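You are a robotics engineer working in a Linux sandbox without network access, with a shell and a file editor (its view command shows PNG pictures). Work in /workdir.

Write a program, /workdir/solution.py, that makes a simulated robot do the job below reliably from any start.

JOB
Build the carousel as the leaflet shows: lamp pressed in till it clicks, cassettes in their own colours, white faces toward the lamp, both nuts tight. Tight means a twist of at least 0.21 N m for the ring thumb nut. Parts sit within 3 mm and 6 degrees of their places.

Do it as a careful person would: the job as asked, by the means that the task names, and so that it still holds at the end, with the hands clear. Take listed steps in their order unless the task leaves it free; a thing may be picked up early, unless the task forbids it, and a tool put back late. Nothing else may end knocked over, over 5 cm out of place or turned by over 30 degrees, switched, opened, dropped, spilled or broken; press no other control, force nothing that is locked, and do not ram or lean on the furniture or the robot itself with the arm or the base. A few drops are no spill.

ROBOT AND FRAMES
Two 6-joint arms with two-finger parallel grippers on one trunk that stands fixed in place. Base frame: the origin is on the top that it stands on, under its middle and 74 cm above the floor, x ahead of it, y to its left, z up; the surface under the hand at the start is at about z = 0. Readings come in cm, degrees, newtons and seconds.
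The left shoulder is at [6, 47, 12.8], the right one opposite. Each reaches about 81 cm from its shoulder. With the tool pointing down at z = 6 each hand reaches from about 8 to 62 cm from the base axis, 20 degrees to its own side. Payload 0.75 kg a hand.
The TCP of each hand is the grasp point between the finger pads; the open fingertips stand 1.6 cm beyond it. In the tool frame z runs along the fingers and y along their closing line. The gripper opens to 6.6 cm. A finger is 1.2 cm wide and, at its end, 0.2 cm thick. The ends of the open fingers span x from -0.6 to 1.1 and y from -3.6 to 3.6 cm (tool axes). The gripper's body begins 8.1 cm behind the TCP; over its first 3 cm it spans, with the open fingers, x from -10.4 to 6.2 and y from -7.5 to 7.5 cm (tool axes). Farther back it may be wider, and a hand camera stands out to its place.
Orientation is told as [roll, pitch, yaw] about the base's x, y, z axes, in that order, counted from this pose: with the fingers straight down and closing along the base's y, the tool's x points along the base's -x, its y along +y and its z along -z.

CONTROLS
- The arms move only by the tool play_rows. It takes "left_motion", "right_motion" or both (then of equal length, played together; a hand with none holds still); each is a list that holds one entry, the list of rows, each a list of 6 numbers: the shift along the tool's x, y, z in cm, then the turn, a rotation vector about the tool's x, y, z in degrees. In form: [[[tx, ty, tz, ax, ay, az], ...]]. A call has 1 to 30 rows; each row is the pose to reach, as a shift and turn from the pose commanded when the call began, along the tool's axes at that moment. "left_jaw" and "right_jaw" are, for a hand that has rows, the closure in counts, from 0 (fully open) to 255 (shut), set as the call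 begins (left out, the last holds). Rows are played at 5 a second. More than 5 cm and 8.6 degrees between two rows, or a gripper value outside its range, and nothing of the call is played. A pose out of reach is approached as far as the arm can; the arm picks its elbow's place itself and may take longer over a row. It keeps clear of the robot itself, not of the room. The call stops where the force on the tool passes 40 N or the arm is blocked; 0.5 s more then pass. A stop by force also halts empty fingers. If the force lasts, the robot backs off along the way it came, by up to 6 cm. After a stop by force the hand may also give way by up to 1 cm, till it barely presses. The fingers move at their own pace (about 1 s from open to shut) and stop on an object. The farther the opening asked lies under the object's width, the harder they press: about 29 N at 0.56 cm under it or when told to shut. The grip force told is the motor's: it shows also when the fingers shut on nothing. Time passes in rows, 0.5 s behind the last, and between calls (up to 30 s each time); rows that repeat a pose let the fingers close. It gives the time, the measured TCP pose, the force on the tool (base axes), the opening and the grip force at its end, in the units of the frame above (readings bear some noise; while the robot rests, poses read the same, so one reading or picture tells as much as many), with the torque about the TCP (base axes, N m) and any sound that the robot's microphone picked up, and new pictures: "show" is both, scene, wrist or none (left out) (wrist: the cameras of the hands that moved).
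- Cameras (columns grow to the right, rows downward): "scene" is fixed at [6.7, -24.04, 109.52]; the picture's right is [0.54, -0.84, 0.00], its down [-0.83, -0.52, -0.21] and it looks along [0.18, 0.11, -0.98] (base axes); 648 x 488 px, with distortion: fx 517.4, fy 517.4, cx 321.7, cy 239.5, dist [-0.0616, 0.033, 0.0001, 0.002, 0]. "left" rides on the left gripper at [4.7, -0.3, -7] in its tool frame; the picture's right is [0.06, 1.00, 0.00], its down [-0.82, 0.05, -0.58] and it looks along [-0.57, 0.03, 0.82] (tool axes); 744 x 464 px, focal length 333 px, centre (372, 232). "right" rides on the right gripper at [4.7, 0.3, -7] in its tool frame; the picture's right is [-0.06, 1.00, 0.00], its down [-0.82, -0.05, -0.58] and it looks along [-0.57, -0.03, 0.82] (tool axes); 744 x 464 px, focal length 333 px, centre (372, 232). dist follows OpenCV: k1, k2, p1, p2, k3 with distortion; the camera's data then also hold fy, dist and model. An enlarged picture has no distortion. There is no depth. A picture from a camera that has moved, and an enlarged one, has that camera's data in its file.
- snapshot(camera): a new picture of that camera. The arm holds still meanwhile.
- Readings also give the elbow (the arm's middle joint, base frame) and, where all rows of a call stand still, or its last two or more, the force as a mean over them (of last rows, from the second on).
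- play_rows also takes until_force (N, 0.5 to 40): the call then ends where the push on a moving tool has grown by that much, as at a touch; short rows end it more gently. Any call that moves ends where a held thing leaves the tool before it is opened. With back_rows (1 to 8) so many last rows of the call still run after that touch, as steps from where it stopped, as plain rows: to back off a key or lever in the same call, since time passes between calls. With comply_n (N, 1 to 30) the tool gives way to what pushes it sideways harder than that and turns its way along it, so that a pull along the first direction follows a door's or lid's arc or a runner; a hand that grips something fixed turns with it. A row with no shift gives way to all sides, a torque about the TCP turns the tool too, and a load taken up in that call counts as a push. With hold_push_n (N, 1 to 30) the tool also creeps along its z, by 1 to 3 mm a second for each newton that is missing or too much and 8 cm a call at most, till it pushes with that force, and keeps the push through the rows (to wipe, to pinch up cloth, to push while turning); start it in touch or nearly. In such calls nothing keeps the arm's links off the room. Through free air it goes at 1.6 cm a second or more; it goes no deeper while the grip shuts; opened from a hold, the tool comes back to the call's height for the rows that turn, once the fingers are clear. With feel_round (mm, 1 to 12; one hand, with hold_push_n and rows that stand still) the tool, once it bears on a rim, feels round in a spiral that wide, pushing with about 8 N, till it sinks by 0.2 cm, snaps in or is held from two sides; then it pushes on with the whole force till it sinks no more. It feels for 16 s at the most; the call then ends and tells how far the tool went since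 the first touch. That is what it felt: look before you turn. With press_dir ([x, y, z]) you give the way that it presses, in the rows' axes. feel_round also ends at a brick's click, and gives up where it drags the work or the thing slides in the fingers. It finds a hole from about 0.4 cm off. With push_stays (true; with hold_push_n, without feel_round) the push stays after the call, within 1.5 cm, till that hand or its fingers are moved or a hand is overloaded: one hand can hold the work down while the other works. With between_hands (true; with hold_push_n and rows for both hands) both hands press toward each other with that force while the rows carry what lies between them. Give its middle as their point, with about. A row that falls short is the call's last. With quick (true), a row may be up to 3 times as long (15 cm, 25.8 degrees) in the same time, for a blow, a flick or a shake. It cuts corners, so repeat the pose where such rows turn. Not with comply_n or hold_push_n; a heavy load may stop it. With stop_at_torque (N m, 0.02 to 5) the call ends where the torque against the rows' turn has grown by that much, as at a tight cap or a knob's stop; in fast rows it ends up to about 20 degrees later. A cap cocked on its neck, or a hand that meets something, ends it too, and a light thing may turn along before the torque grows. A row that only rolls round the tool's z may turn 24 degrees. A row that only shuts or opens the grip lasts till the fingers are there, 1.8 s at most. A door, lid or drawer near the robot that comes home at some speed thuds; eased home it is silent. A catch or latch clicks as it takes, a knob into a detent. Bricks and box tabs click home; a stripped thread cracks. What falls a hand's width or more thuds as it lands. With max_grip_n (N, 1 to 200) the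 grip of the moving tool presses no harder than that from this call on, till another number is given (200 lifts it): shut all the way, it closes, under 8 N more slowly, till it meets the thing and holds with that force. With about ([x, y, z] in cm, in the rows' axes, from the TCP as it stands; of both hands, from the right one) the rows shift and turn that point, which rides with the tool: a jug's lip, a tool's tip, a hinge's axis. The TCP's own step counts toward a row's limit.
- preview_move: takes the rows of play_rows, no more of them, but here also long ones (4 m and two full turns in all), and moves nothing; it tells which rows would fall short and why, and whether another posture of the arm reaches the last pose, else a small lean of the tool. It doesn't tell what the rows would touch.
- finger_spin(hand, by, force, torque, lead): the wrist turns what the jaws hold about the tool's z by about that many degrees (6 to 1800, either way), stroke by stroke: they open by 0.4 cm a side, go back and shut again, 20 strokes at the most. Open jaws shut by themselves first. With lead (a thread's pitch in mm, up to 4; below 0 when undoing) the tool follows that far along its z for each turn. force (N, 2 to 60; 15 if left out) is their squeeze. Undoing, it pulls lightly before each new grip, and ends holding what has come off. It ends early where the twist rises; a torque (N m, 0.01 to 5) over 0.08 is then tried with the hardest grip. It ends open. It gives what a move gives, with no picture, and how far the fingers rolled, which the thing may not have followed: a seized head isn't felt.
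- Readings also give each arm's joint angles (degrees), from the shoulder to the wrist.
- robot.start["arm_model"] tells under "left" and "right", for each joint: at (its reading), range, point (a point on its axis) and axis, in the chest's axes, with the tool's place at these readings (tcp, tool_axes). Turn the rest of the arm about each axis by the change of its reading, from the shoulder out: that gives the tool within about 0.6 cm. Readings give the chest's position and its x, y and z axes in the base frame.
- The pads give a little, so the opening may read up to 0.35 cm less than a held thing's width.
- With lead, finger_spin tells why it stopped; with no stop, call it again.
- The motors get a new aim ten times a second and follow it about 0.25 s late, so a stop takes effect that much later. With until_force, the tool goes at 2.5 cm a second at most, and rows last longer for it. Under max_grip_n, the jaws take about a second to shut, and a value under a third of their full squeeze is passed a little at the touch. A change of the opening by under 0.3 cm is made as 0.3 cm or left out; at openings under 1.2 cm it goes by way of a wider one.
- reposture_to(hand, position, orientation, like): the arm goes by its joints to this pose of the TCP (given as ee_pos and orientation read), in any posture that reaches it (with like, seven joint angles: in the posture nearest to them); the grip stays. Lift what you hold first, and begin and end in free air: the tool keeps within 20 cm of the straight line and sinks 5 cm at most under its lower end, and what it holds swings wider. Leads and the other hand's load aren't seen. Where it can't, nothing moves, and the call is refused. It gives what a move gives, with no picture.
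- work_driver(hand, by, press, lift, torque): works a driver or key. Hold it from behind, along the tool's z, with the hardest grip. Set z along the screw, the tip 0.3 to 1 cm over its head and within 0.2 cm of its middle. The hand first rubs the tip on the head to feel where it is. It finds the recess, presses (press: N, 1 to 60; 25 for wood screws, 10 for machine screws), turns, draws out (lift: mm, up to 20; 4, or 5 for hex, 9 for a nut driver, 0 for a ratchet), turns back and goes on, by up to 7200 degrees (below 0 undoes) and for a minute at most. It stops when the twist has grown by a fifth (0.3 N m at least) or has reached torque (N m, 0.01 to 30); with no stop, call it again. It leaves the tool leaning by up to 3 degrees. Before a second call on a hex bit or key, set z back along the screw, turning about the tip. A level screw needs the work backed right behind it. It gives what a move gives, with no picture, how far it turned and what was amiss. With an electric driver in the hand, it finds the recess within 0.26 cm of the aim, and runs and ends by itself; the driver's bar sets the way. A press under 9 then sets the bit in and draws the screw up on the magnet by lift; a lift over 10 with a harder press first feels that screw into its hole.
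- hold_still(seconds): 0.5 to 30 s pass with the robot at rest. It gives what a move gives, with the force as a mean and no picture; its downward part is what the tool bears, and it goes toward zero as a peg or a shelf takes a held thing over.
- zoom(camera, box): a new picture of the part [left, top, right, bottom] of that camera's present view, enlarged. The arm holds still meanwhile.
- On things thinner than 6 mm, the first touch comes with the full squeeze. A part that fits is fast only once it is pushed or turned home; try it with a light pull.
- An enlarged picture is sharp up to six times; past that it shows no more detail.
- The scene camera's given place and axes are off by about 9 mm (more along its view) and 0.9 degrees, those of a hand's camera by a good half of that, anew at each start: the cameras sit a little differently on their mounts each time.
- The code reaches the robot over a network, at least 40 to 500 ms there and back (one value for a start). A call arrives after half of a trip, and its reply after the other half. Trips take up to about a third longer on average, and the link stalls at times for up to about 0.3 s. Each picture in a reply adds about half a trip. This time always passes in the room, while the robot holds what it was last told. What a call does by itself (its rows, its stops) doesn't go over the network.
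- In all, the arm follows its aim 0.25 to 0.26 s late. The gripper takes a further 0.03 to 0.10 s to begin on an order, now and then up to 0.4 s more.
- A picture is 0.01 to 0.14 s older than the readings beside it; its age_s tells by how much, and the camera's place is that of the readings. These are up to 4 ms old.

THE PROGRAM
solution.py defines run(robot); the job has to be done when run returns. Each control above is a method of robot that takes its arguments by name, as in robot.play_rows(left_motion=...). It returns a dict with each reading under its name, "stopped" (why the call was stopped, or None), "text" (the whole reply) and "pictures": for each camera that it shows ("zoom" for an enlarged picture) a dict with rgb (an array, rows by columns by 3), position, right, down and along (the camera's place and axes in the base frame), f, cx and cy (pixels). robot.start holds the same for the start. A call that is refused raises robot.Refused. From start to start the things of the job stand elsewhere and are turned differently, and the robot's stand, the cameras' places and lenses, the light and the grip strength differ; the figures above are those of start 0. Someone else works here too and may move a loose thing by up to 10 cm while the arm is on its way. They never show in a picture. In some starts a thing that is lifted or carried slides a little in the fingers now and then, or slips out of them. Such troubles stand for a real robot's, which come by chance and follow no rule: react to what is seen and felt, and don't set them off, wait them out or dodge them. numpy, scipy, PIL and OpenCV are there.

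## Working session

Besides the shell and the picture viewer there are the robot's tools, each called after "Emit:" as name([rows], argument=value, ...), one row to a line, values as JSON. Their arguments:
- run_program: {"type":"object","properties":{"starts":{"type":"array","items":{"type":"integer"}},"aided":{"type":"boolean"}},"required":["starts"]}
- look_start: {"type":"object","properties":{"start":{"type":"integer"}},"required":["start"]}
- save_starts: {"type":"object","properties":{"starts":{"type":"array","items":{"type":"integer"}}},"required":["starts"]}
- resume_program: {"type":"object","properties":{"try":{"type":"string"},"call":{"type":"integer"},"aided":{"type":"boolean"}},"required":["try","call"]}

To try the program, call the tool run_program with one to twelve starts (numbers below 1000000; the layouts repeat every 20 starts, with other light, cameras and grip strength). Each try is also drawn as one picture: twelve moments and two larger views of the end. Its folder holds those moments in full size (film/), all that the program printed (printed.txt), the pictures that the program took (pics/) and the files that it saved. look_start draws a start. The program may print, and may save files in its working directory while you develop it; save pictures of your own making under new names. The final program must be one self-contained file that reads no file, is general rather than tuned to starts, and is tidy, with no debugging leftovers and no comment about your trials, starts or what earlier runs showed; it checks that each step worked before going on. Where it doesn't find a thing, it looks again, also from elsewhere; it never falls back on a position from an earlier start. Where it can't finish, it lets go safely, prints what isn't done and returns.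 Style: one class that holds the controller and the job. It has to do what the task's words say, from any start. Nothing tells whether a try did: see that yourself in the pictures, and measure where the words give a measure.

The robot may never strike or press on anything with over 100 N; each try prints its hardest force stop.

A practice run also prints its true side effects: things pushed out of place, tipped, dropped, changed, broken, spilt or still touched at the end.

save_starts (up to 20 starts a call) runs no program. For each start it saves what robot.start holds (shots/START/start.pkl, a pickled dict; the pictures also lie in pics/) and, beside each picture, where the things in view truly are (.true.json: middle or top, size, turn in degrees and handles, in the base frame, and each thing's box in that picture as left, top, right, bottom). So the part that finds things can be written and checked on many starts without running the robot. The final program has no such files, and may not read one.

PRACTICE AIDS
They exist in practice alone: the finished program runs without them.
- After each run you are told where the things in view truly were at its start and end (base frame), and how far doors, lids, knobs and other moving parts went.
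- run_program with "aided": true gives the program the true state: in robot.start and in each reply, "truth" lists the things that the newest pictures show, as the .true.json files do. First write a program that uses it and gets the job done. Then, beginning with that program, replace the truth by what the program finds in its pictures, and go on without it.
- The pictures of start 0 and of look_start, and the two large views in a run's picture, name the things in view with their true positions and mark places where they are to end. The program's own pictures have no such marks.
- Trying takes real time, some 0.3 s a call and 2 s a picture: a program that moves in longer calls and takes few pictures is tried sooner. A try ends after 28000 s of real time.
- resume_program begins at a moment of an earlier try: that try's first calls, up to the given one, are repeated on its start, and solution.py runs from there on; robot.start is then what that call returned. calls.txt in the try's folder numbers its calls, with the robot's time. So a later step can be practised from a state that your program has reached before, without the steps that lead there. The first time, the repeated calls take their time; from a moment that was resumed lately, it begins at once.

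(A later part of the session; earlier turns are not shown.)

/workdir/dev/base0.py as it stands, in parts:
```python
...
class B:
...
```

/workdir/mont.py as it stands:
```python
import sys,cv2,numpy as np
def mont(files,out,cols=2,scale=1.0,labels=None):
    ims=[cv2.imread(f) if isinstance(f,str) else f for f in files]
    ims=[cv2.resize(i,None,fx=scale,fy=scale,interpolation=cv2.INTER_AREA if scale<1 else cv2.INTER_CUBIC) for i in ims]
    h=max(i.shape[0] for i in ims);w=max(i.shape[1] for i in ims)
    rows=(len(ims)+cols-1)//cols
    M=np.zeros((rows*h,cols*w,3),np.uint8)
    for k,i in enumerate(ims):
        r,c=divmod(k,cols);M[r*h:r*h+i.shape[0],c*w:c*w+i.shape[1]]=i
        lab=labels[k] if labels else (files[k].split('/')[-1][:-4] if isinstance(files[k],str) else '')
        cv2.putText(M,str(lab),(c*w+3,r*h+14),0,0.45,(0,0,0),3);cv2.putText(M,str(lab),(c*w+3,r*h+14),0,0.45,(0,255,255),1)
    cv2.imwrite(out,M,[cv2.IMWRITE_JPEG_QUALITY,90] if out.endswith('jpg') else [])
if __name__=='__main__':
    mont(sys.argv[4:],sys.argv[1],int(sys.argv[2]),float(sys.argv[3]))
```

```bash
cd /workdir; R=$(ls -d runs/* | tail -1); ls $R; cut -c1-700 $R/printed.txt
```

```text
calls.txt
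film
film.png
log.pkl
pics
printed.txt
solution.py
[{'name': 'carousel base', 'centre': [28.3, -21.0, 7.2], 'size': [20.2, 20.2, 14.4], 'yaw': 76.0, 'tilt': 0, 'foot_top_z': [0.0, 14.4]}, {'name': 'red strip cassette', 'centre': [30.0, 11.0, 5.5], 'size': [3.2, 1.2, 10.0], 'yaw': 65.0, 'tilt': 0, 'foot_top_z': [0.5, 10.5]}, {'name': 'orange strip cassette', 'centre': [44.8, -51.0, 5.5], 'size': [3.2, 1.2, 10.0], 'yaw': -90.0, 'tilt': 0, 'foot_top_z': [0.5, 10.5]}, {'name': 'yellow strip cassette', 'centre': [37.0, 10.0, 5.5], 'size': [3.2, 1.2, 10.0], 'yaw': -54.0, 'tilt': 0, 'foot_top_z': [0.5, 10.5]}, {'name': 'green strip cassette', 'centre': [44.8, -39.0, 5.5], 'size': [3.2, 1.2, 10.0], 'yaw': -90.0, 'tilt': 0, 'foot_top_z': [0.5, 10.5]}
clock: 1.2
left_ee_pos: [37.04, 19.57, 22.35]
left_orientation: [0.5, 0.4, 0.0]
left_ft_force: [-1.6, 1.9, -1.3]
left_torque: [-0.14, -0.06, -0.03]
left_width: 6.61
left_gripper_force: 0.0
left_joint angles: [41.5, 11.2, 0.0, 76.4, 0.0, 93.1, 41.4]
left_elbow: [14.71, 39.31, 41.1]
right_ee_pos: [28.05, -20.77, 23.71]
right_orientation: [-1.2, 0.9, 0.0]
right_ft_force: [5.2, 7.9, 4.9]
right_torque: [-0.19, 0.06, -0.03]
right_width: 6.61
right_gripper_force: 0.1
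right_joint angles: [50.0, -2.2, 0.0, 90.9, 0.0, 92.8, 49.9]
right_elbow: [9.11, -43.3, 43.0]
right joints allow a turn about the tool's z of: [120.0, -220.0]
chest position: [0.0, 0.01, 12.8]
chest axes: [[1.0, 0.0, 0.0], [0.0, 1.0, 0.0], [0.0, 0.0, 1.0]]
{'stopped': None, 'clock': 1.2, 'left_ee_pos': [37.04, 19.57, 22.35], 'left_orientation': [0.5, 0.4, 0.0], 'left_ft_force': [-1.6, 1.9, -1.3], 'left_torque': [-0.14, -0.06, -0.03], 'left_width': 6.61, 'left_gripper_force': 0.0, 'left_joint angles': [41.5, 11.2, 0.0, 76.4, 0.0, 93.1, 41.4], 'left_elbow': [14.71, 39.31, 41.1], 'right_ee_pos': [28.05, -20.77, 23.71], 'right_orientation': [-1.2, 0.9, 0.0], 'right_ft_force': [5.2, 7.9, 4.9], 'right_torque': [-0.19, 0.06, -0.03], 'right_width': 6.61, 'right_gripper_force': 0.1, 'right_joint angles': [50.0, -2.2, 0.0, 90.9, 0.0, 92.8, 49.9], 'right_elbow': [9.11, -43.3, 43.0], "right joints allow a turn about the tool's z of": [120.0, -220.0], 'che
0 [ 28.1 -21.   24. ] [28.07, -20.9, 23.64] [-1.2, 0.9, 0.0] [49.8, -2.4, 0.0, 91.3, 0.0, 92.7, 49.7] [2.8, 3.5, 0.5] 2.1
0 [ 28.2 -21.   24. ] [28.18, -21.01, 23.66] [-1.2, 0.9, 0.0] [49.6, -2.4, 0.0, 91.3, 0.0, 92.7, 49.5] [0.5, 1.6, -2.3] 2.9
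0 [ 28.3 -21.   24. ] [28.21, -21.04, 23.68] [-1.2, 0.9, 0.0] [49.5, -2.4, 0.0, 91.2, 0.0, 92.7, 49.4] [-0.6, -0.1, -3.0] 3.7
0 [ 28.4 -21.   24. ] [28.3, -21.07, 23.69] [-1.1, 0.9, 0.0] [49.3, -2.4, 0.0, 91.2, 0.0, 92.7, 49.3] [-3.1, -2.3, -5.0] 4.7
0 [ 28.5 -21.   24. ] [28.38, -21.14, 23.74] [-1.1, 0.8, 0.0] [49.2, -2.4, 0.0, 91.1, 0.0, 92.7, 49.1] [-3.7, -3.6, -5.1] 5.5
0 [ 28.6 -21.   24. ] [28.39, -21.13, 23.77] [-1.0, 0.8, 0.0] [49.1, -2.4, 0.0, 91.1, 0.0, 92.7, 49.1] [-3.6, -2.8, -5.4] 6.3
0 [ 28.7 -21.   24. ] [28.47, -21.19, 23.8] [-1.0, 0.8, 0.0] [49.0, -2.4, 0.0, 91.0, 0.0, 92.7, 48.9] [-3.7, -3.0, -5.3] 7.2
0 [ 28.8 -21.   24. ] [28.59, -21.09, 24.03] [-0.6, 0.5, 0.0] [48.9, -2.4, 0.0, 90.6, 0.0, 92.7, 48.8] [-4.7, -5.6, -5.6] 8.0
0 [ 28.9 -21.   24. ] [28.7, -21.15, 24.04] [-0.6, 0.5, 0.0] [48.7, -2.4, 0.0, 90.5, 0.0, 92.7, 48.6] [-6.2, -4.8, -5.5] 8.8
0 [ 29. -21.  24.] [28.84, -21.17, 24.18] [-0.4, 0.3, 0.0] [48.5, -2.4, 0.0, 90.3, 0.0, 92.7, 48.5] [-5.7, -5.9, -6.0] 9.6
0 [ 28.9 -21.   24. ] [28.85, -21.16, 24.19] [-0.4, 0.3, 0.0] [48.5, -2.4, 0.0, 90.2, 0.0, 92.7, 48.5] [-2.2, -2.2, -0.5] 10.4
0 [ 28.8 -21.   24. ] [28.85, -21.16, 24.19] [-0.4, 0.3, 0.0] [48.5, -2.4, 0.0, 90.2, 0.0, 92.7, 48.5] [-0.3, -1.6, -0.7] 11.3
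0 [ 28.7 -21.   24. ] [28.78, -21.11, 24.2] [-0.4, 0.3, 0.0] [48.7, -2.4, 0.0, 90.2, 0.0, 92.7, 48.6] [-0.1, -0.2, 1.3] 12.1
0 [ 28.6 -21.   24. ] [28.71, -21.06, 24.18] [-0.4, 0.3, 0.0] [48.8, -2.4, 0.0, 90.3, 0.0, 92.7, 48.7] [3.4, 2.3, 2.9] 12.9
0 [ 28.5 -21.   24. ] [28.7, -21.06, 24.17] [-0.4, 0.3, 0.0] [48.8, -2.4, 0.0, 90.3, 0.0, 92.7, 48.7] [3.7, 2.1, 2.5] 13.8
0 [ 28.4 -21.   24. ] [28.59, -21.01, 24.08] [-0.6, 0.4, 0.0] [49.0, -2.4, 0.0, 90.4, 0.0, 92.7, 48.9] [4.0, 3.7, 4.4] 14.6
0 [ 28.3 -21.   24. ] [28.51, -21.04, 24.01] [-0.7, 0.5, 0.0] [49.1, -2.4, 0.0, 90.6, 0.0, 92.7, 49.0] [4.6, 4.2, 4.6] 15.4
0 [ 28.2 -21.   24. ] [28.43, -20.97, 24.0] [-0.7, 0.5, 0.0] [49.3, -2.4, 0.0, 90.6, 0.0, 92.7, 49.2] [4.3, 5.2, 4.2] 16.2
0 [ 28.1 -21.   24. ] [28.39, -20.97, 23.97] [-0.7, 0.6, 0.0] [49.3, -2.4, 0.0, 90.7, 0.0, 92.7, 49.3] [5.8, 4.9, 4.8] 17.1
0 [ 28. -21.  24.] [28.26, -21.01, 23.81] [-0.9, 0.8, 0.0] [49.4, -2.4, 0.0, 91.0, 0.0, 92.7, 49.4] [6.7, 5.8, 4.8] 17.9
0 [ 27.9 -21.   24. ] [28.21, -20.98, 23.8] [-1.0, 0.8, 0.0] [49.5, -2.5, 0.0, 91.1, 0.0, 92.7, 49.5] [6.5, 6.2, 3.1] 18.7
0 [ 27.8 -21.   24. ] [28.09, -20.96, 23.73] [-1.1, 0.9, 0.0] [49.7, -2.5, 0.0, 91.2, 0.0, 92.7, 49.6] [7.1, 7.4, 4.6] 19.5
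0 [ 27.7 -21.   24. ] [27.98, -20.96, 23.73] [-1.1, 0.9, 0.0] [49.8, -2.6, 0.0, 91.4, 0.0, 92.7, 49.8] [7.6, 7.0, 4.6] 20.4
0 [ 27.6 -21.   24. ] [27.86, -20.94, 23.72] [-1.1, 0.9, 0.0] [50.0, -2.7, 0.0, 91.5, 0.0, 92.7, 49.9] [7.1, 6.7, 4.7] 21.2
0 [ 27.7 -21.   24. ] [27.85, -20.95, 23.72] [-1.1, 0.9, 0.0] [50.0, -2.8, 0.0, 91.5, 0.0, 92.7, 49.9] [4.4, 5.5, 1.3] 22.0
0 [ 27.8 -21.   24. ] [27.85, -20.95, 23.72] [-1.1, 0.9, 0.0] [50.0, -2.8, 0.0, 91.5, 0.0, 92.7, 49.9] [1.9, 3.4, -0.1] 22.8
0 [ 27.9 -21.   24. ] [27.85, -20.96, 23.73] [-1.1, 0.9, 0.0] [50.0, -2.8, 0.0, 91.5, 0.0, 92.7, 49.9] [2.5, 3.4, 1.1] 23.7
0 [ 28. -21.  24.] [27.86, -20.97, 23.74] [-1.0, 0.9, 0.0] [50.0, -2.8, 0.0, 91.5, 0.0, 92.7, 49.9] [0.2, 1.0, -2.5] 24.5
1 [ 28.  -20.9  24. ] [27.89, -20.99, 23.76] [-1.0, 0.8, 0.0] [49.9, -2.8, 0.0, 91.5, 0.0, 92.7, 49.8] [-1.0, 0.1, -2.2] 25.3
1 [ 28.  -20.8  24. ] [27.9, -20.99, 23.77] [-1.0, 0.8, 0.0] [49.9, -2.8, 0.0, 91.5, 0.0, 92.7, 49.8] [-2.1, -1.3, -2.9] 26.1
1 [ 28.  -20.7  24. ] [27.93, -20.96, 23.85] [-0.9, 0.7, 0.0] [49.9, -2.8, 0.0, 91.4, 0.0, 92.7, 49.8] [-4.1, -3.7, -4.8] 26.9
1 [ 28.  -20.6  24. ] [27.99, -20.88, 23.99] [-0.7, 0.6, 0.0] [49.9, -2.8, 0.0, 91.1, 0.0, 92.7, 49.8] [-4.2, -5.5, -5.0] 27.8
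1 [ 28.  -20.5  24. ] [27.97, -20.85, 24.01] [-0.6, 0.5, 0.0] [49.9, -2.8, 0.0, 91.0, 0.0, 92.7, 49.9] [-2.7, -5.4, -5.1] 28.6
1 [ 28.  -20.4  24. ] [27.91, -20.71, 24.09] [-0.5, 0.5, 0.0] [50.2, -2.8, 0.0, 90.9, 0.0, 92.7, 50.1] [-3.3, -4.4, -3.9] 29.4
1 [ 28.  -20.3  24. ] [27.88, -20.62, 24.18] [-0.4, 0.4, 0.0] [50.3, -2.8, 0.0, 90.7, 0.0, 92.7, 50.2] [-5.1, -6.8, -5.8] 30.3
1 [ 28.  -20.2  24. ] [27.88, -20.6, 24.2] [-0.4, 0.3, 0.0] [50.3, -2.8, 0.0, 90.7, 0.0, 92.7, 50.2] [-4.3, -7.1, -4.8] 31.1
1 [ 28.  -20.1  24. ] [27.91, -20.47, 24.19] [-0.4, 0.3, 0.0] [50.4, -2.6, 0.0, 90.4, 0.0, 92.7, 50.3] [-5.5, -8.4, -6.2] 31.9
1 [ 28. -20.  24.] [27.87, -20.34, 24.21] [-0.4, 0.3, 0.0] [50.6, -2.5, 0.0, 90.3, 0.0, 92.7, 50.5] [-5.3, -7.6, -5.7] 32.7
1 [ 28.  -20.1  24. ] [27.88, -20.33, 24.22] [-0.3, 0.3, 0.0] [50.6, -2.5, 0.0, 90.2, 0.0, 92.7, 50.5] [-5.2, -6.1, -5.2] 33.6
1 [ 28.  -20.2  24. ] [27.88, -20.32, 24.24] [-0.3, 0.3, 0.0] [50.6, -2.4, 0.0, 90.2, 0.0, 92.7, 50.5] [-2.5, -3.5, -3.2] 34.4
1 [ 28.  -20.3  24. ] [27.89, -20.32, 24.24] [-0.3, 0.3, 0.0] [50.6, -2.4, 0.0, 90.2, 0.0, 92.7, 50.5] [-1.0, 0.0, 0.3] 35.2
1 [ 28.  -20.4  24. ] [27.9, -20.33, 24.24] [-0.3, 0.3, 0.0] [50.6, -2.4, 0.0, 90.2, 0.0, 92.7, 50.5] [-1.4, 0.4, -0.1] 36.0
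1 [ 28.  -20.5  24. ] [27.96, -20.42, 24.21] [-0.3, 0.3, 0.0] [50.4, -2.4, 0.0, 90.2, 0.0, 92.7, 50.3] [2.2, 3.9, 3.4] 36.9
1 [ 28.  -20.6  24. ] [28.01, -20.46, 24.21] [-0.4, 0.3, 0.0] [50.3, -2.4, 0.0, 90.2, 0.0, 92.7, 50.2] [1.8, 2.9, 2.5] 37.7
1 [ 28.  -20.7  24. ] [28.01, -20.55, 24.12] [-0.5, 0.4, 0.0] [50.2, -2.5, 0.0, 90.4, 0.0, 92.7, 50.2] [2.5, 6.0, 4.0] 38.5
1 [ 28.  -20.8  24. ] [28.05, -20.59, 24.09] [-0.6, 0.5, 0.0] [50.1, -2.5, 0.0, 90.5, 0.0, 92.7, 50.1] [3.7, 6.3, 4.4] 39.4
1 [ 28.  -20.9  24. ] [27.98, -20.72, 23.91] [-0.8, 0.7, 0.0] [50.1, -2.5, 0.0, 90.9, 0.0, 92.7, 50.0] [3.7, 6.0, 3.0] 40.2
1 [ 28. -21.  24.] [28.02, -20.76, 23.9] [-0.8, 0.7, 0.0] [50.0, -2.5, 0.0, 90.9, 0.0, 92.7, 49.9] [5.4, 6.9, 4.1] 41.0
1 [ 28.  -21.1  24. ] [27.98, -20.85, 23.78] [-1.0, 0.8, 0.0] [49.9, -2.5, 0.0, 91.1, 0.0, 92.7, 49.9] [5.3, 7.0, 5.3] 41.8
1 [ 28.  -21.2  24. ] [28.1, -21.0, 23.75] [-1.0, 0.9, 0.0] [49.7, -2.5, 0.0, 91.2, 0.0, 92.7, 49.6] [5.8, 8.1, 5.0] 42.7
1 [ 28.  -21.3  24. ] [28.1, -21.04, 23.75] [-1.0, 0.9, 0.0] [49.6, -2.6, 0.0, 91.3, 0.0, 92.7, 49.6] [6.7, 8.1, 3.6] 43.5
1 [ 28.  -21.4  24. ] [28.1, -21.21, 23.69] [-1.2, 1.0, 0.0] [49.4, -2.7, 0.0, 91.6, 0.0, 92.7, 49.4] [6.9, 8.0, 6.0] 44.3
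1 [ 28.  -21.3  24. ] [28.09, -21.23, 23.68] [-1.2, 1.0, 0.0] [49.4, -2.8, 0.0, 91.6, 0.0, 92.7, 49.4] [5.5, 6.9, 3.8] 45.1
1 [ 28.  -21.2  24. ] [28.09, -21.23, 23.68] [-1.1, 1.0, 0.0] [49.4, -2.8, 0.0, 91.7, 0.0, 92.7, 49.4] [2.9, 4.0, 0.9] 46.0
1 [ 28.  -21.1  24. ] [28.09, -21.23, 23.69] [-1.1, 1.0, 0.0] [49.4, -2.8, 0.0, 91.7, 0.0, 92.7, 49.4] [3.7, 2.9, -0.9] 46.8
1 [ 28. -21.  24.] [28.05, -21.19, 23.7] [-1.1, 1.0, 0.0] [49.5, -2.8, 0.0, 91.7, 0.0, 92.6, 49.4] [1.0, 0.2, -2.6] 47.6
2 [ 28.  -21.   24.1] [28.05, -21.18, 23.73] [-1.1, 0.9, 0.0] [49.5, -2.8, 0.0, 91.6, 0.0, 92.6, 49.5] [-1.2, -1.4, -4.8] 48.5
2 [ 28.  -21.   24.2] [28.05, -21.16, 23.82] [-1.1, 0.9, 0.0] [49.5, -2.8, 0.0, 91.4, 0.1, 92.8, 49.5] [-1.8, -2.2, -5.7] 49.3
2 [ 28.  -21.   24.3] [28.06, -21.15, 23.93] [-1.0, 0.9, 0.0] [49.5, -2.8, 0.0, 91.2, 0.1, 93.0, 49.5] [-2.7, -3.4, -6.1] 50.1
2 [ 28.  -21.   24.4] [28.05, -21.13, 24.0] [-1.0, 0.9, 0.0] [49.5, -2.8, 0.0, 91.1, 0.1, 93.1, 49.5] [-2.6, -2.6, -6.2] 50.9
2 [ 28.  -21.   24.5] [28.05, -21.14, 24.21] [-0.9, 0.8, 0.0] [49.5, -2.8, 0.0, 90.7, 0.1, 93.4, 49.5] [-1.9, -3.6, -5.9] 51.8
2 [ 28.  -21.   24.6] [28.03, -21.16, 24.24] [-1.0, 0.9, 0.0] [49.5, -2.9, 0.0, 90.7, 0.1, 93.5, 49.5] [-1.6, -2.5, -6.2] 52.6
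2 [ 28.  -21.   24.7] [28.04, -21.12, 24.42] [-0.9, 0.8, 0.0] [49.5, -2.9, 0.0, 90.3, 0.1, 93.8, 49.5] [-2.2, -3.4, -5.6] 53.4
2 [ 28.  -21.   24.8] [28.01, -21.15, 24.45] [-1.0, 0.9, 0.0] [49.6, -2.9, 0.0, 90.3, 0.1, 93.9, 49.5] [-2.1, -2.9, -5.5] 54.2
2 [ 28.  -21.   24.9] [28.02, -21.12, 24.61] [-0.9, 0.8, 0.0] [49.6, -2.9, 0.0, 90.0, 0.1, 94.1, 49.5] [-2.6, -3.3, -5.7] 55.0
2 [ 28. -21.  25.] [28.05, -21.13, 24.74] [-0.9, 0.8, 0.0] [49.6, -2.9, 0.0, 89.7, 0.1, 94.3, 49.5] [-2.0, -3.5, -5.9] 55.9
2 [ 28.  -21.   24.9] [28.05, -21.12, 24.76] [-0.9, 0.8, 0.0] [49.6, -2.9, 0.0, 89.7, 0.1, 94.4, 49.5] [-0.3, -2.0, -3.7] 56.7
2 [ 28.  -21.   24.8] [28.05, -21.11, 24.78] [-0.8, 0.7, 0.0] [49.6, -2.9, 0.0, 89.7, 0.1, 94.4, 49.5] [0.1, 0.4, -1.5] 57.5
2 [ 28.  -21.   24.7] [28.05, -21.1, 24.79] [-0.8, 0.7, 0.0] [49.6, -2.9, 0.0, 89.7, 0.1, 94.3, 49.5] [1.6, 1.0, 0.8] 58.4
2 [ 28.  -21.   24.6] [28.1, -21.04, 24.71] [-0.6, 0.6, 0.0] [49.6, -2.9, 0.0, 89.8, 0.1, 93.9, 49.5] [4.9, 4.1, 4.5] 59.2
2 [ 28.  -21.   24.5] [28.11, -21.01, 24.66] [-0.5, 0.5, 0.0] [49.6, -2.9, 0.0, 89.9, 0.1, 93.8, 49.5] [4.3, 4.1, 5.2] 60.0
2 [ 28.  -21.   24.4] [28.09, -21.02, 24.57] [-0.6, 0.6, 0.0] [49.6, -2.9, 0.0, 90.1, 0.1, 93.6, 49.5] [4.8, 5.2, 5.2] 60.8
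2 [ 28.  -21.   24.3] [28.08, -21.02, 24.47] [-0.6, 0.5, 0.0] [49.6, -2.9, 0.0, 90.3, 0.1, 93.4, 49.5] [5.3, 5.2, 5.0] 61.7
2 [ 28.  -21.   24.2] [28.09, -21.0, 24.36] [-0.6, 0.5, 0.0] [49.6, -2.9, 0.0, 90.5, 0.1, 93.2, 49.5] [4.5, 4.8, 5.7] 62.5
2 [ 28.  -21.   24.1] [28.05, -21.03, 24.27] [-0.6, 0.6, 0.0] [49.6, -2.9, 0.0, 90.7, 0.1, 93.1, 49.5] [4.5, 5.0, 5.0] 63.3
2 [ 28. -21.  24.] [28.08, -21.0, 24.22] [-0.5, 0.5, 0.0] [49.6, -2.9, 0.0, 90.8, 0.1, 92.9, 49.5] [4.4, 4.9, 5.2] 64.2
2 [ 28.  -21.   23.9] [28.1, -21.0, 24.12] [-0.5, 0.5, 0.0] [49.6, -3.0, 0.0, 91.0, 0.1, 92.7, 49.5] [2.9, 3.8, 5.5] 65.0
2 [ 28.  -21.   23.8] [28.11, -20.99, 24.0] [-0.5, 0.5, 0.0] [49.6, -3.0, 0.0, 91.2, 0.1, 92.5, 49.5] [3.0, 5.3, 5.3] 65.8
2 [ 28.  -21.   23.7] [28.1, -20.96, 23.94] [-0.5, 0.5, 0.0] [49.6, -3.0, 0.0, 91.4, 0.1, 92.3, 49.5] [3.5, 4.3, 5.7] 66.6
2 [ 28.  -21.   23.6] [28.11, -20.98, 23.85] [-0.5, 0.4, 0.0] [49.6, -3.0, 0.0, 91.6, 0.1, 92.1, 49.5] [3.7, 4.8, 4.6] 67.4
2 [ 28.  -21.   23.7] [28.11, -20.99, 23.83] [-0.5, 0.5, 0.0] [49.6, -3.0, 0.0, 91.6, 0.1, 92.1, 49.5] [3.8, 4.6, 4.1] 68.3
2 [ 28.  -21.   23.8] [28.1, -21.0, 23.82] [-0.5, 0.5, 0.0] [49.6, -3.0, 0.0, 91.6, 0.1, 92.1, 49.5] [1.1, 0.7, 0.2] 69.1
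2 [ 28.  -21.   23.9] [28.08, -21.02, 23.83] [-0.6, 0.5, 0.0] [49.6, -3.0, 0.0, 91.6, 0.1, 92.2, 49.5] [-1.3, -0.7, -3.5] 69.9
2 [ 28. -21.  24.] [28.01, -21.07, 23.83] [-0.7, 0.7, 0.0] [49.6, -3.0, 0.0, 91.6, 0.1, 92.4, 49.5] [-1.3, -1.8, -3.5] 70.7
0 6.61 0.1 72.0
64 4.9 0.1 73.5
128 3.3 0.0 75.0
160 2.49 0.1 76.5
192 1.6 0.1 77.9
224 0.81 0.0 79.6
240 0.39 0.0 81.3
255 0.0 22.8 82.6
0 6.61 0.0 84.7
clock: 84.7
left_ee_pos: [37.03, 19.53, 22.34]
left_orientation: [0.6, 0.4, -0.1]
left_ft_force: [-0.9, -0.3, 0.1]
left_mean force: [0.07, 0.29, -0.07]
left_torque: [0.01, -0.01, 0.02]
left_width: 6.61
left_gripper_force: 0.2
left_joint angles: [41.6, 11.3, 0.0, 76.3, -0.2, 93.2, 41.5]
left_elbow: [14.8, 39.21, 41.1]
right_ee_pos: [28.07, -21.09, 24.01]
right_orientation: [-0.7, 0.4, 0.0]
right_ft_force: [2.8, 2.0, 1.8]
right_mean force: [2.24, 1.7, 1.41]
right_torque: [-0.21, 0.16, 0.02]
right_width: 6.61
right_gripper_force: 0.0
right_joint angles: [49.6, -3.1, 0.0, 91.4, -0.1, 92.5, 49.6]
right_elbow: [8.8, -43.7, 43.1]
right joints allow a turn about the tool's z of: [120.0, -220.0]
chest position: [0.0, 0.01, 12.8]
chest axes: [[1.0, 0.0, 0.0], [0.0, 1.0, 0.0], [0.0, 0.0, 1.0]]
[0.55, 0.36, 0.32, 0.29, 0.35, 0.34, 0.69, 0.37, 0.34, 0.29, 0.29, 0.28, 0.33, 0.86, 0.31, 0.33, 0.32, 0.29, 0.31, 0.33, 0.62, 0.33, 0.32, 0.39, 0.32, 0.3, 0.29, 0.53, 0.28, 0.29, 0.29, 0.29, 0.3, 0.27, 0.62, 0.35, 0.33, 0.3, 0.32, 0.31, 0.31, 0.5, 0.28, 0.29, 0.33, 0.35, 0.27, 0.26, 0.5, 0.26, 0.27, 0.26, 0.28, 0.27, 0.26, 0.55, 0.29, 0.27, 0.26, 0.27, 0.27, 0.27, 0.51, 0.24, 0.24, 0.24, 0.25, 0.24, 0.25, 0.51, 0.26, 0.26, 0.25, 0.25, 0.25, 0.27, 0.51, 0.25, 0.25, 0.25, 0.25, 0.25, 0.25, 0.49, 0.25, 0.78, 0.9, 0.86, 1.01, 0.84, 0.83, 0.89, 1.01, 1.0]
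```

```bash
cd /workdir; R=runs/003_start0; ls $R/pics | tr '\n' ' '; python3 mont.py v/a.jpg 2 1 $R/pics/00[1458]_right.png; head -1 $R/printed.txt | tail -c 900
```

```text
000_left.json 000_left.png 000_right.json 000_right.png 000_scene.json 000_scene.png 098_right.json 098_right.png 099_right.json 099_right.png 100_right.json 100_right.png 102_right.json 102_right.png 103_right.json 103_right.png 104_right.json 104_right.png 105_right.json 105_right.png 107_right.json 107_right.png 108_right.json 108_right.png 'size': [17.6, 17.4, 2.4], 'yaw': 143.0, 'tilt': 4, 'foot_top_z': [0.4, 4.4]}, {'name': 'arc lamp', 'centre': [43.5, 0.0, 5.7], 'size': [1.9, 1.9, 10.2], 'yaw': -90.0, 'tilt': 0, 'foot_top_z': [0.6, 10.8]}, {'name': 'ring thumb nut', 'centre': [45.3, 13.8, 1.4], 'size': [3.1, 3.0, 1.7], 'yaw': 65.0, 'tilt': 0, 'foot_top_z': [0.5, 2.2]}, {'name': 'ring thumb nut', 'centre': [22.2, 9.2, 1.4], 'size': [3.1, 3.0, 1.7], 'yaw': 16.0, 'tilt': 2, 'foot_top_z': [0.5, 2.3]}, {'name': 'lamp tray', 'centre': [35.0, 6.0, 1.1], 'size': [26.0, 29.0, 2.1], 'yaw': -90.0, 'tilt': 0, 'foot_top_z': [0.0, 2.1]}, {'name': 'teal test t-shirt', 'centre': [50.0, 35.6, 2.8], 'corners': [[51.6, 46.7, 1.1], [38.3, 40.4, 0.8], [49.5, 25.6, 3.8], [59.1, 27.8, 1.3]], 'top_z': 7.3, 'own_corners': [[56.3, 33.8, 0.2], [53.4, 42.5, 0.2], [50.4, 45.2, 0.1], [54.4, 27.4, 0.1]], 'lies_open': 0.2, 'neck': [40.0, 37.7, 0.2]}][ WARN:0@0.013] global loadsave.cpp:275 findDecoder imread_('runs/003_start0/pics/00[1458]_right.png'): can't open/read file: check file path/integrity
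Traceback (most recent call last):
  File "/workdir/mont.py", line 14, in <module>
    mont(sys.argv[4:],sys.argv[1],int(sys.argv[2]),float(sys.argv[3]))
    ~~~~^^^^^^^^^^^^^^^^^^^^^^^^^^^^^^^^^^^^^^^^^^^^^^^^^^^^^^^^^^^^^^
  File "/workdir/mont.py", line 4, in mont
    ims=[cv2.resize(i,None,fx=scale,fy=scale,interpolation=cv2.INTER_AREA if scale<1 else cv2.INTER_CUBIC) for i in ims]
         ~~~~~~~~~~^^^^^^^^^^^^^^^^^^^^^^^^^^^^^^^^^^^^^^^^^^^^^^^^^^^^^^^^^^^^^^^^^^^^^^^^^^^^^^^^^^^^^^^
cv2.error: OpenCV(4.12.0) /io/opencv/modules/imgproc/src/resize.cpp:4208: error: (-215:Assertion failed) !ssize.empty() in function 'resize'
```

View /workdir/v/a.jpg

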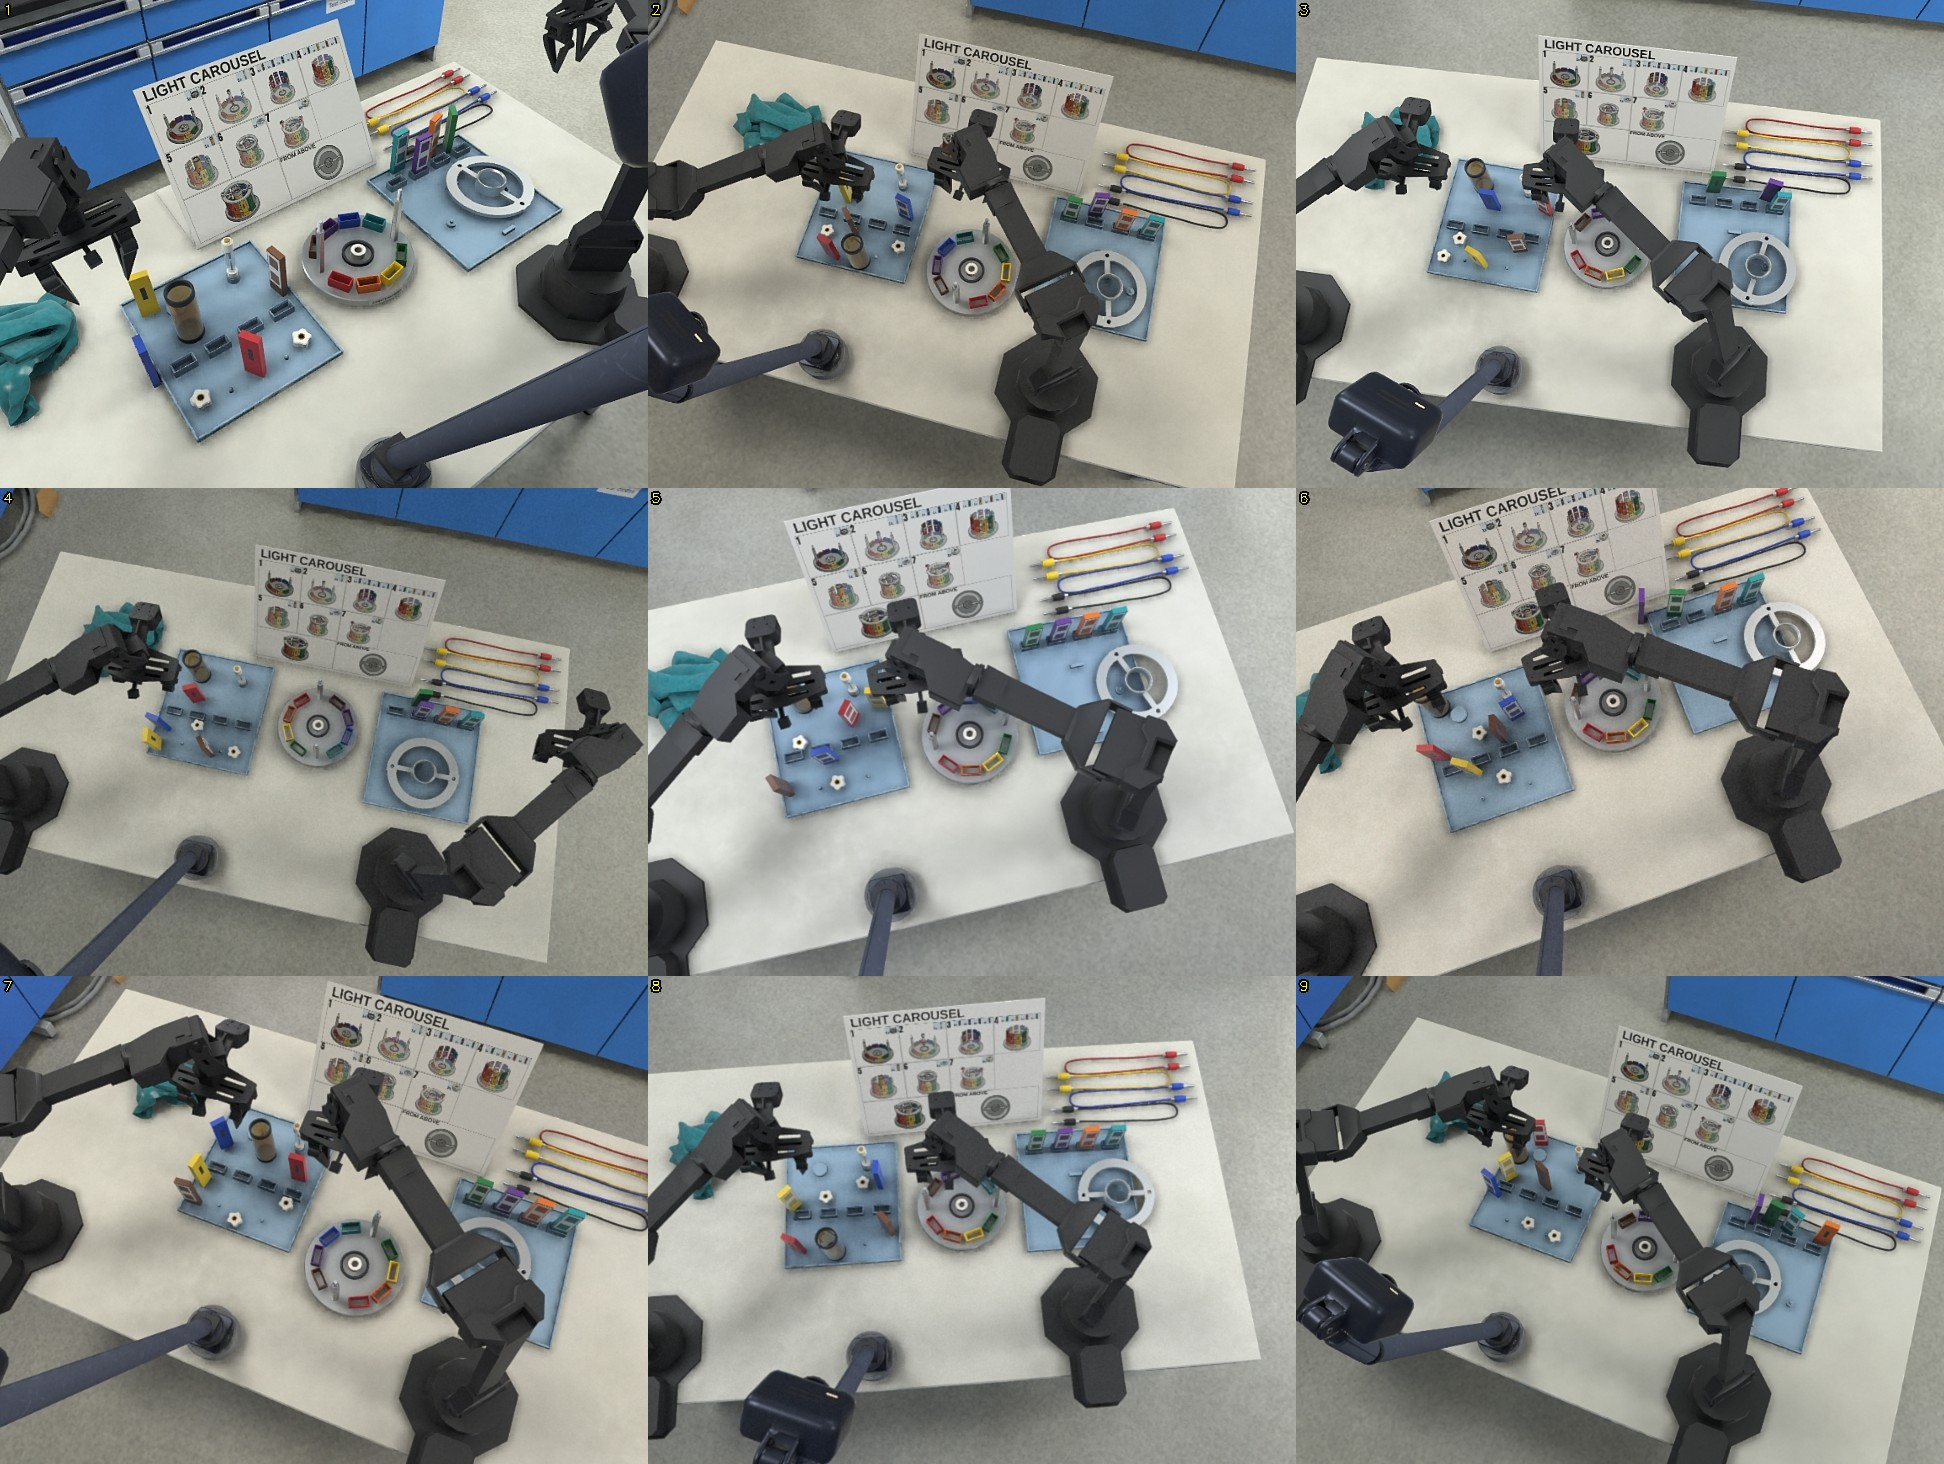

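```bash
cd /workdir; rm v/a.jpg; R=runs/003_start0; python3 mont.py v/a.jpg 2 1 $R/pics/{098,102,103,107}_right.png
```

```text
(no output)
```

View /workdir/v/a.jpg

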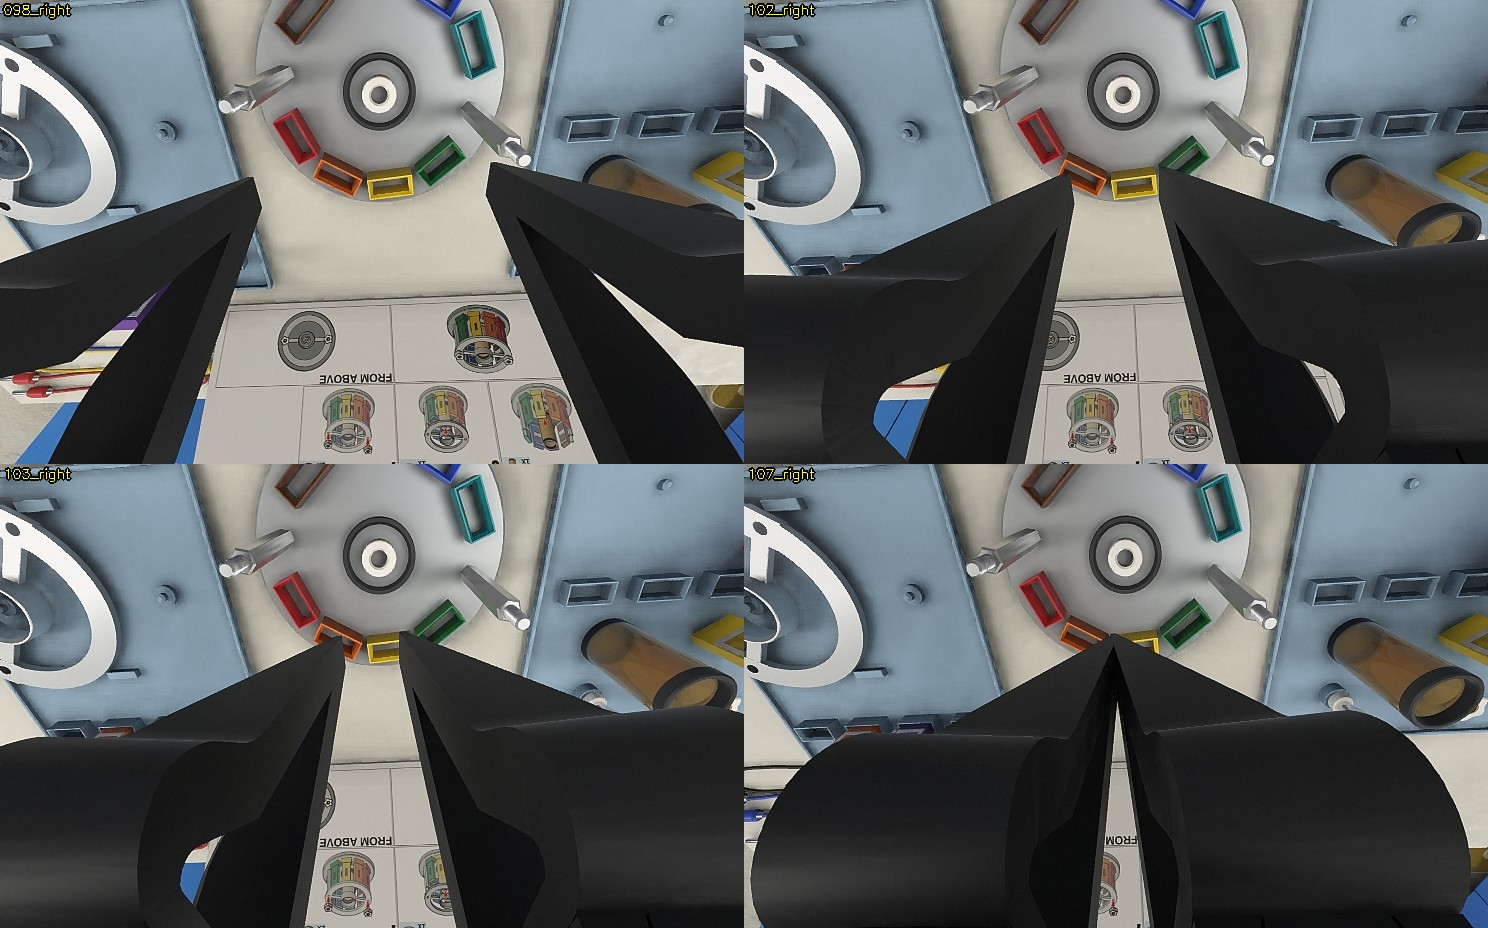

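```bash
cd /workdir; cat >> dev/base0.py <<'E'
def proj(p,X):
    d=np.atleast_2d(X)-p['position'];x=d@p['right']/(d@p['along']);y=d@p['down']/(d@p['along'])
    if 'dist' in p:
        k1,k2,p1,p2,k3=p['dist'];r=x*x+y*y;g=1+k1*r+k2*r*r
        x,y=x*g+2*p1*x*y+p2*(r+2*x*x),y*g+p1*(r+2*y*y)+2*p2*x*y
    return np.c_[x*p['f']+p['cx'],y*p['f']+p['cy']]
def zoom_at(b,cam,p,X,rad):
    u,v=proj(p,X)[0];H,W=p['rgb'].shape[:2];d=(np.array(X)-p['position'])@p['along']
    hh=max(rad*p['f']/d,H/12);hw=hh*W/H
    u=np.clip(u,hw,W-hw);v=np.clip(v,hh,H-hh)
    return b.r.zoom(camera=cam,box=[int(u-hw),int(v-hh),int(u+hw),int(v+hh)])['pictures']['zoom']
E
cat dev/base0.py - > solution.py <<'E'
def run(robot):
    b=B(robot);p=robot.start['pictures']['scene']
    tr=robot.start['truth'];out=[]
    for t in tr:
        n=t['name']
        if any(k in n for k in('base','sleeve','ring','lamp','red','yellow')) and 'tray' not in n:
            out.append((n,t,zoom_at(b,'scene',p,t['centre'],max(t['size'])*0.55)))
    pickle.dump(out,open('z.pkl','wb'))
E
```

```text
(no output)
```

Emit:
run_program(starts=[12], aided=true)

```text
start 12: the program ran to its end; ended at 1 s after 8 calls; force stops 0; side effects: none; picture: runs/004_start12/film.png
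truly, at the start (base frame, cm): carousel base middle [34.9, -21.5, 7.2], turned 77.0 degrees; red strip cassette middle [36.4, 7.5, 5.5], turned -173.0 degrees; orange strip cassette middle [26.9, -41.5, 5.5], turned -19.0 degrees; yellow strip cassette middle [38.8, 16.8, 5.5], turned 78.0 degrees; green strip cassette middle [44.8, -39.0, 5.5], turned -90.0 degrees; teal strip cassette middle [44.8, -57.0, 5.5], turned -90.0 degrees; blue strip cassette middle [31.9, 15.4, 5.5], turned -94.0 degrees; purple strip cassette middle [44.8, -45.0, 5.5], turned -90.0 degrees; brown strip cassette middle [37.7, -6.0, 5.5], turned 179.0 degrees; filter sleeve middle [37.4, 0.9, 6.1], turned -5.0 degrees; carousel top ring middle [30.8, -59.4, 2.4], turned 67.0 degrees; arc lamp middle [41.8, -0.3, 5.7], turned -94.0 degrees; ring thumb nut middle [25.5, 18.0, 1.4], turned -141.0 degrees; ring thumb nut middle [26.3, 12.3, 1.4], turned -28.0 degrees; lamp tray middle [33.7, 6.2, 1.1], turned -94.0 degrees; teal test t-shirt middle [50.0, 35.6, 2.8], its own corners (two of the hem, then the upper outer ends) [[56.3, 33.8, 0.2], [53.4, 42.5, 0.2], [50.4, 45.2, 0.1], [54.4, 27.4, 0.1]], the middle of its top edge [40.0, 37.7, 0.2], 20% lying open
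truly, at the end (base frame, cm): carousel base middle [34.9, -21.5, 7.2], turned 77.0 degrees; red strip cassette middle [36.4, 7.5, 5.5], turned -173.0 degrees; orange strip cassette middle [26.9, -41.5, 5.5], turned -19.0 degrees; yellow strip cassette middle [38.8, 16.8, 5.5], turned 78.0 degrees; green strip cassette middle [44.8, -39.0, 5.5], turned -90.0 degrees; teal strip cassette middle [44.8, -57.0, 5.5], turned -90.0 degrees; blue strip cassette middle [31.9, 15.4, 5.5], turned -94.0 degrees; purple strip cassette middle [44.8, -45.0, 5.5], turned -90.0 degrees; brown strip cassette middle [37.7, -6.0, 5.5], turned 179.0 degrees; filter sleeve middle [37.4, 0.9, 6.1], turned -5.0 degrees; carousel top ring middle [30.8, -59.4, 2.4], turned 67.0 degrees; arc lamp middle [41.8, -0.3, 5.7], turned -94.0 degrees; ring thumb nut middle [25.5, 18.0, 1.4], turned -141.0 degrees; ring thumb nut middle [26.3, 12.3, 1.4], turned -28.0 degrees; lamp tray middle [33.7, 6.2, 1.1], turned -94.0 degrees; teal test t-shirt middle [50.0, 35.6, 2.8], its own corners (two of the hem, then the upper outer ends) [[56.3, 33.8, 0.2], [53.4, 42.5, 0.2], [50.4, 45.2, 0.1], [54.4, 27.4, 0.1]], the middle of its top edge [40.0, 37.7, 0.2], 20% lying open
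```

```bash
cd /workdir; rm -f v/a.jpg; R=$(ls -d runs/* | tail -1); python3 mont.py v/a.jpg 3 1 $R/pics/*zoom.png
```

```text
(no output)
```

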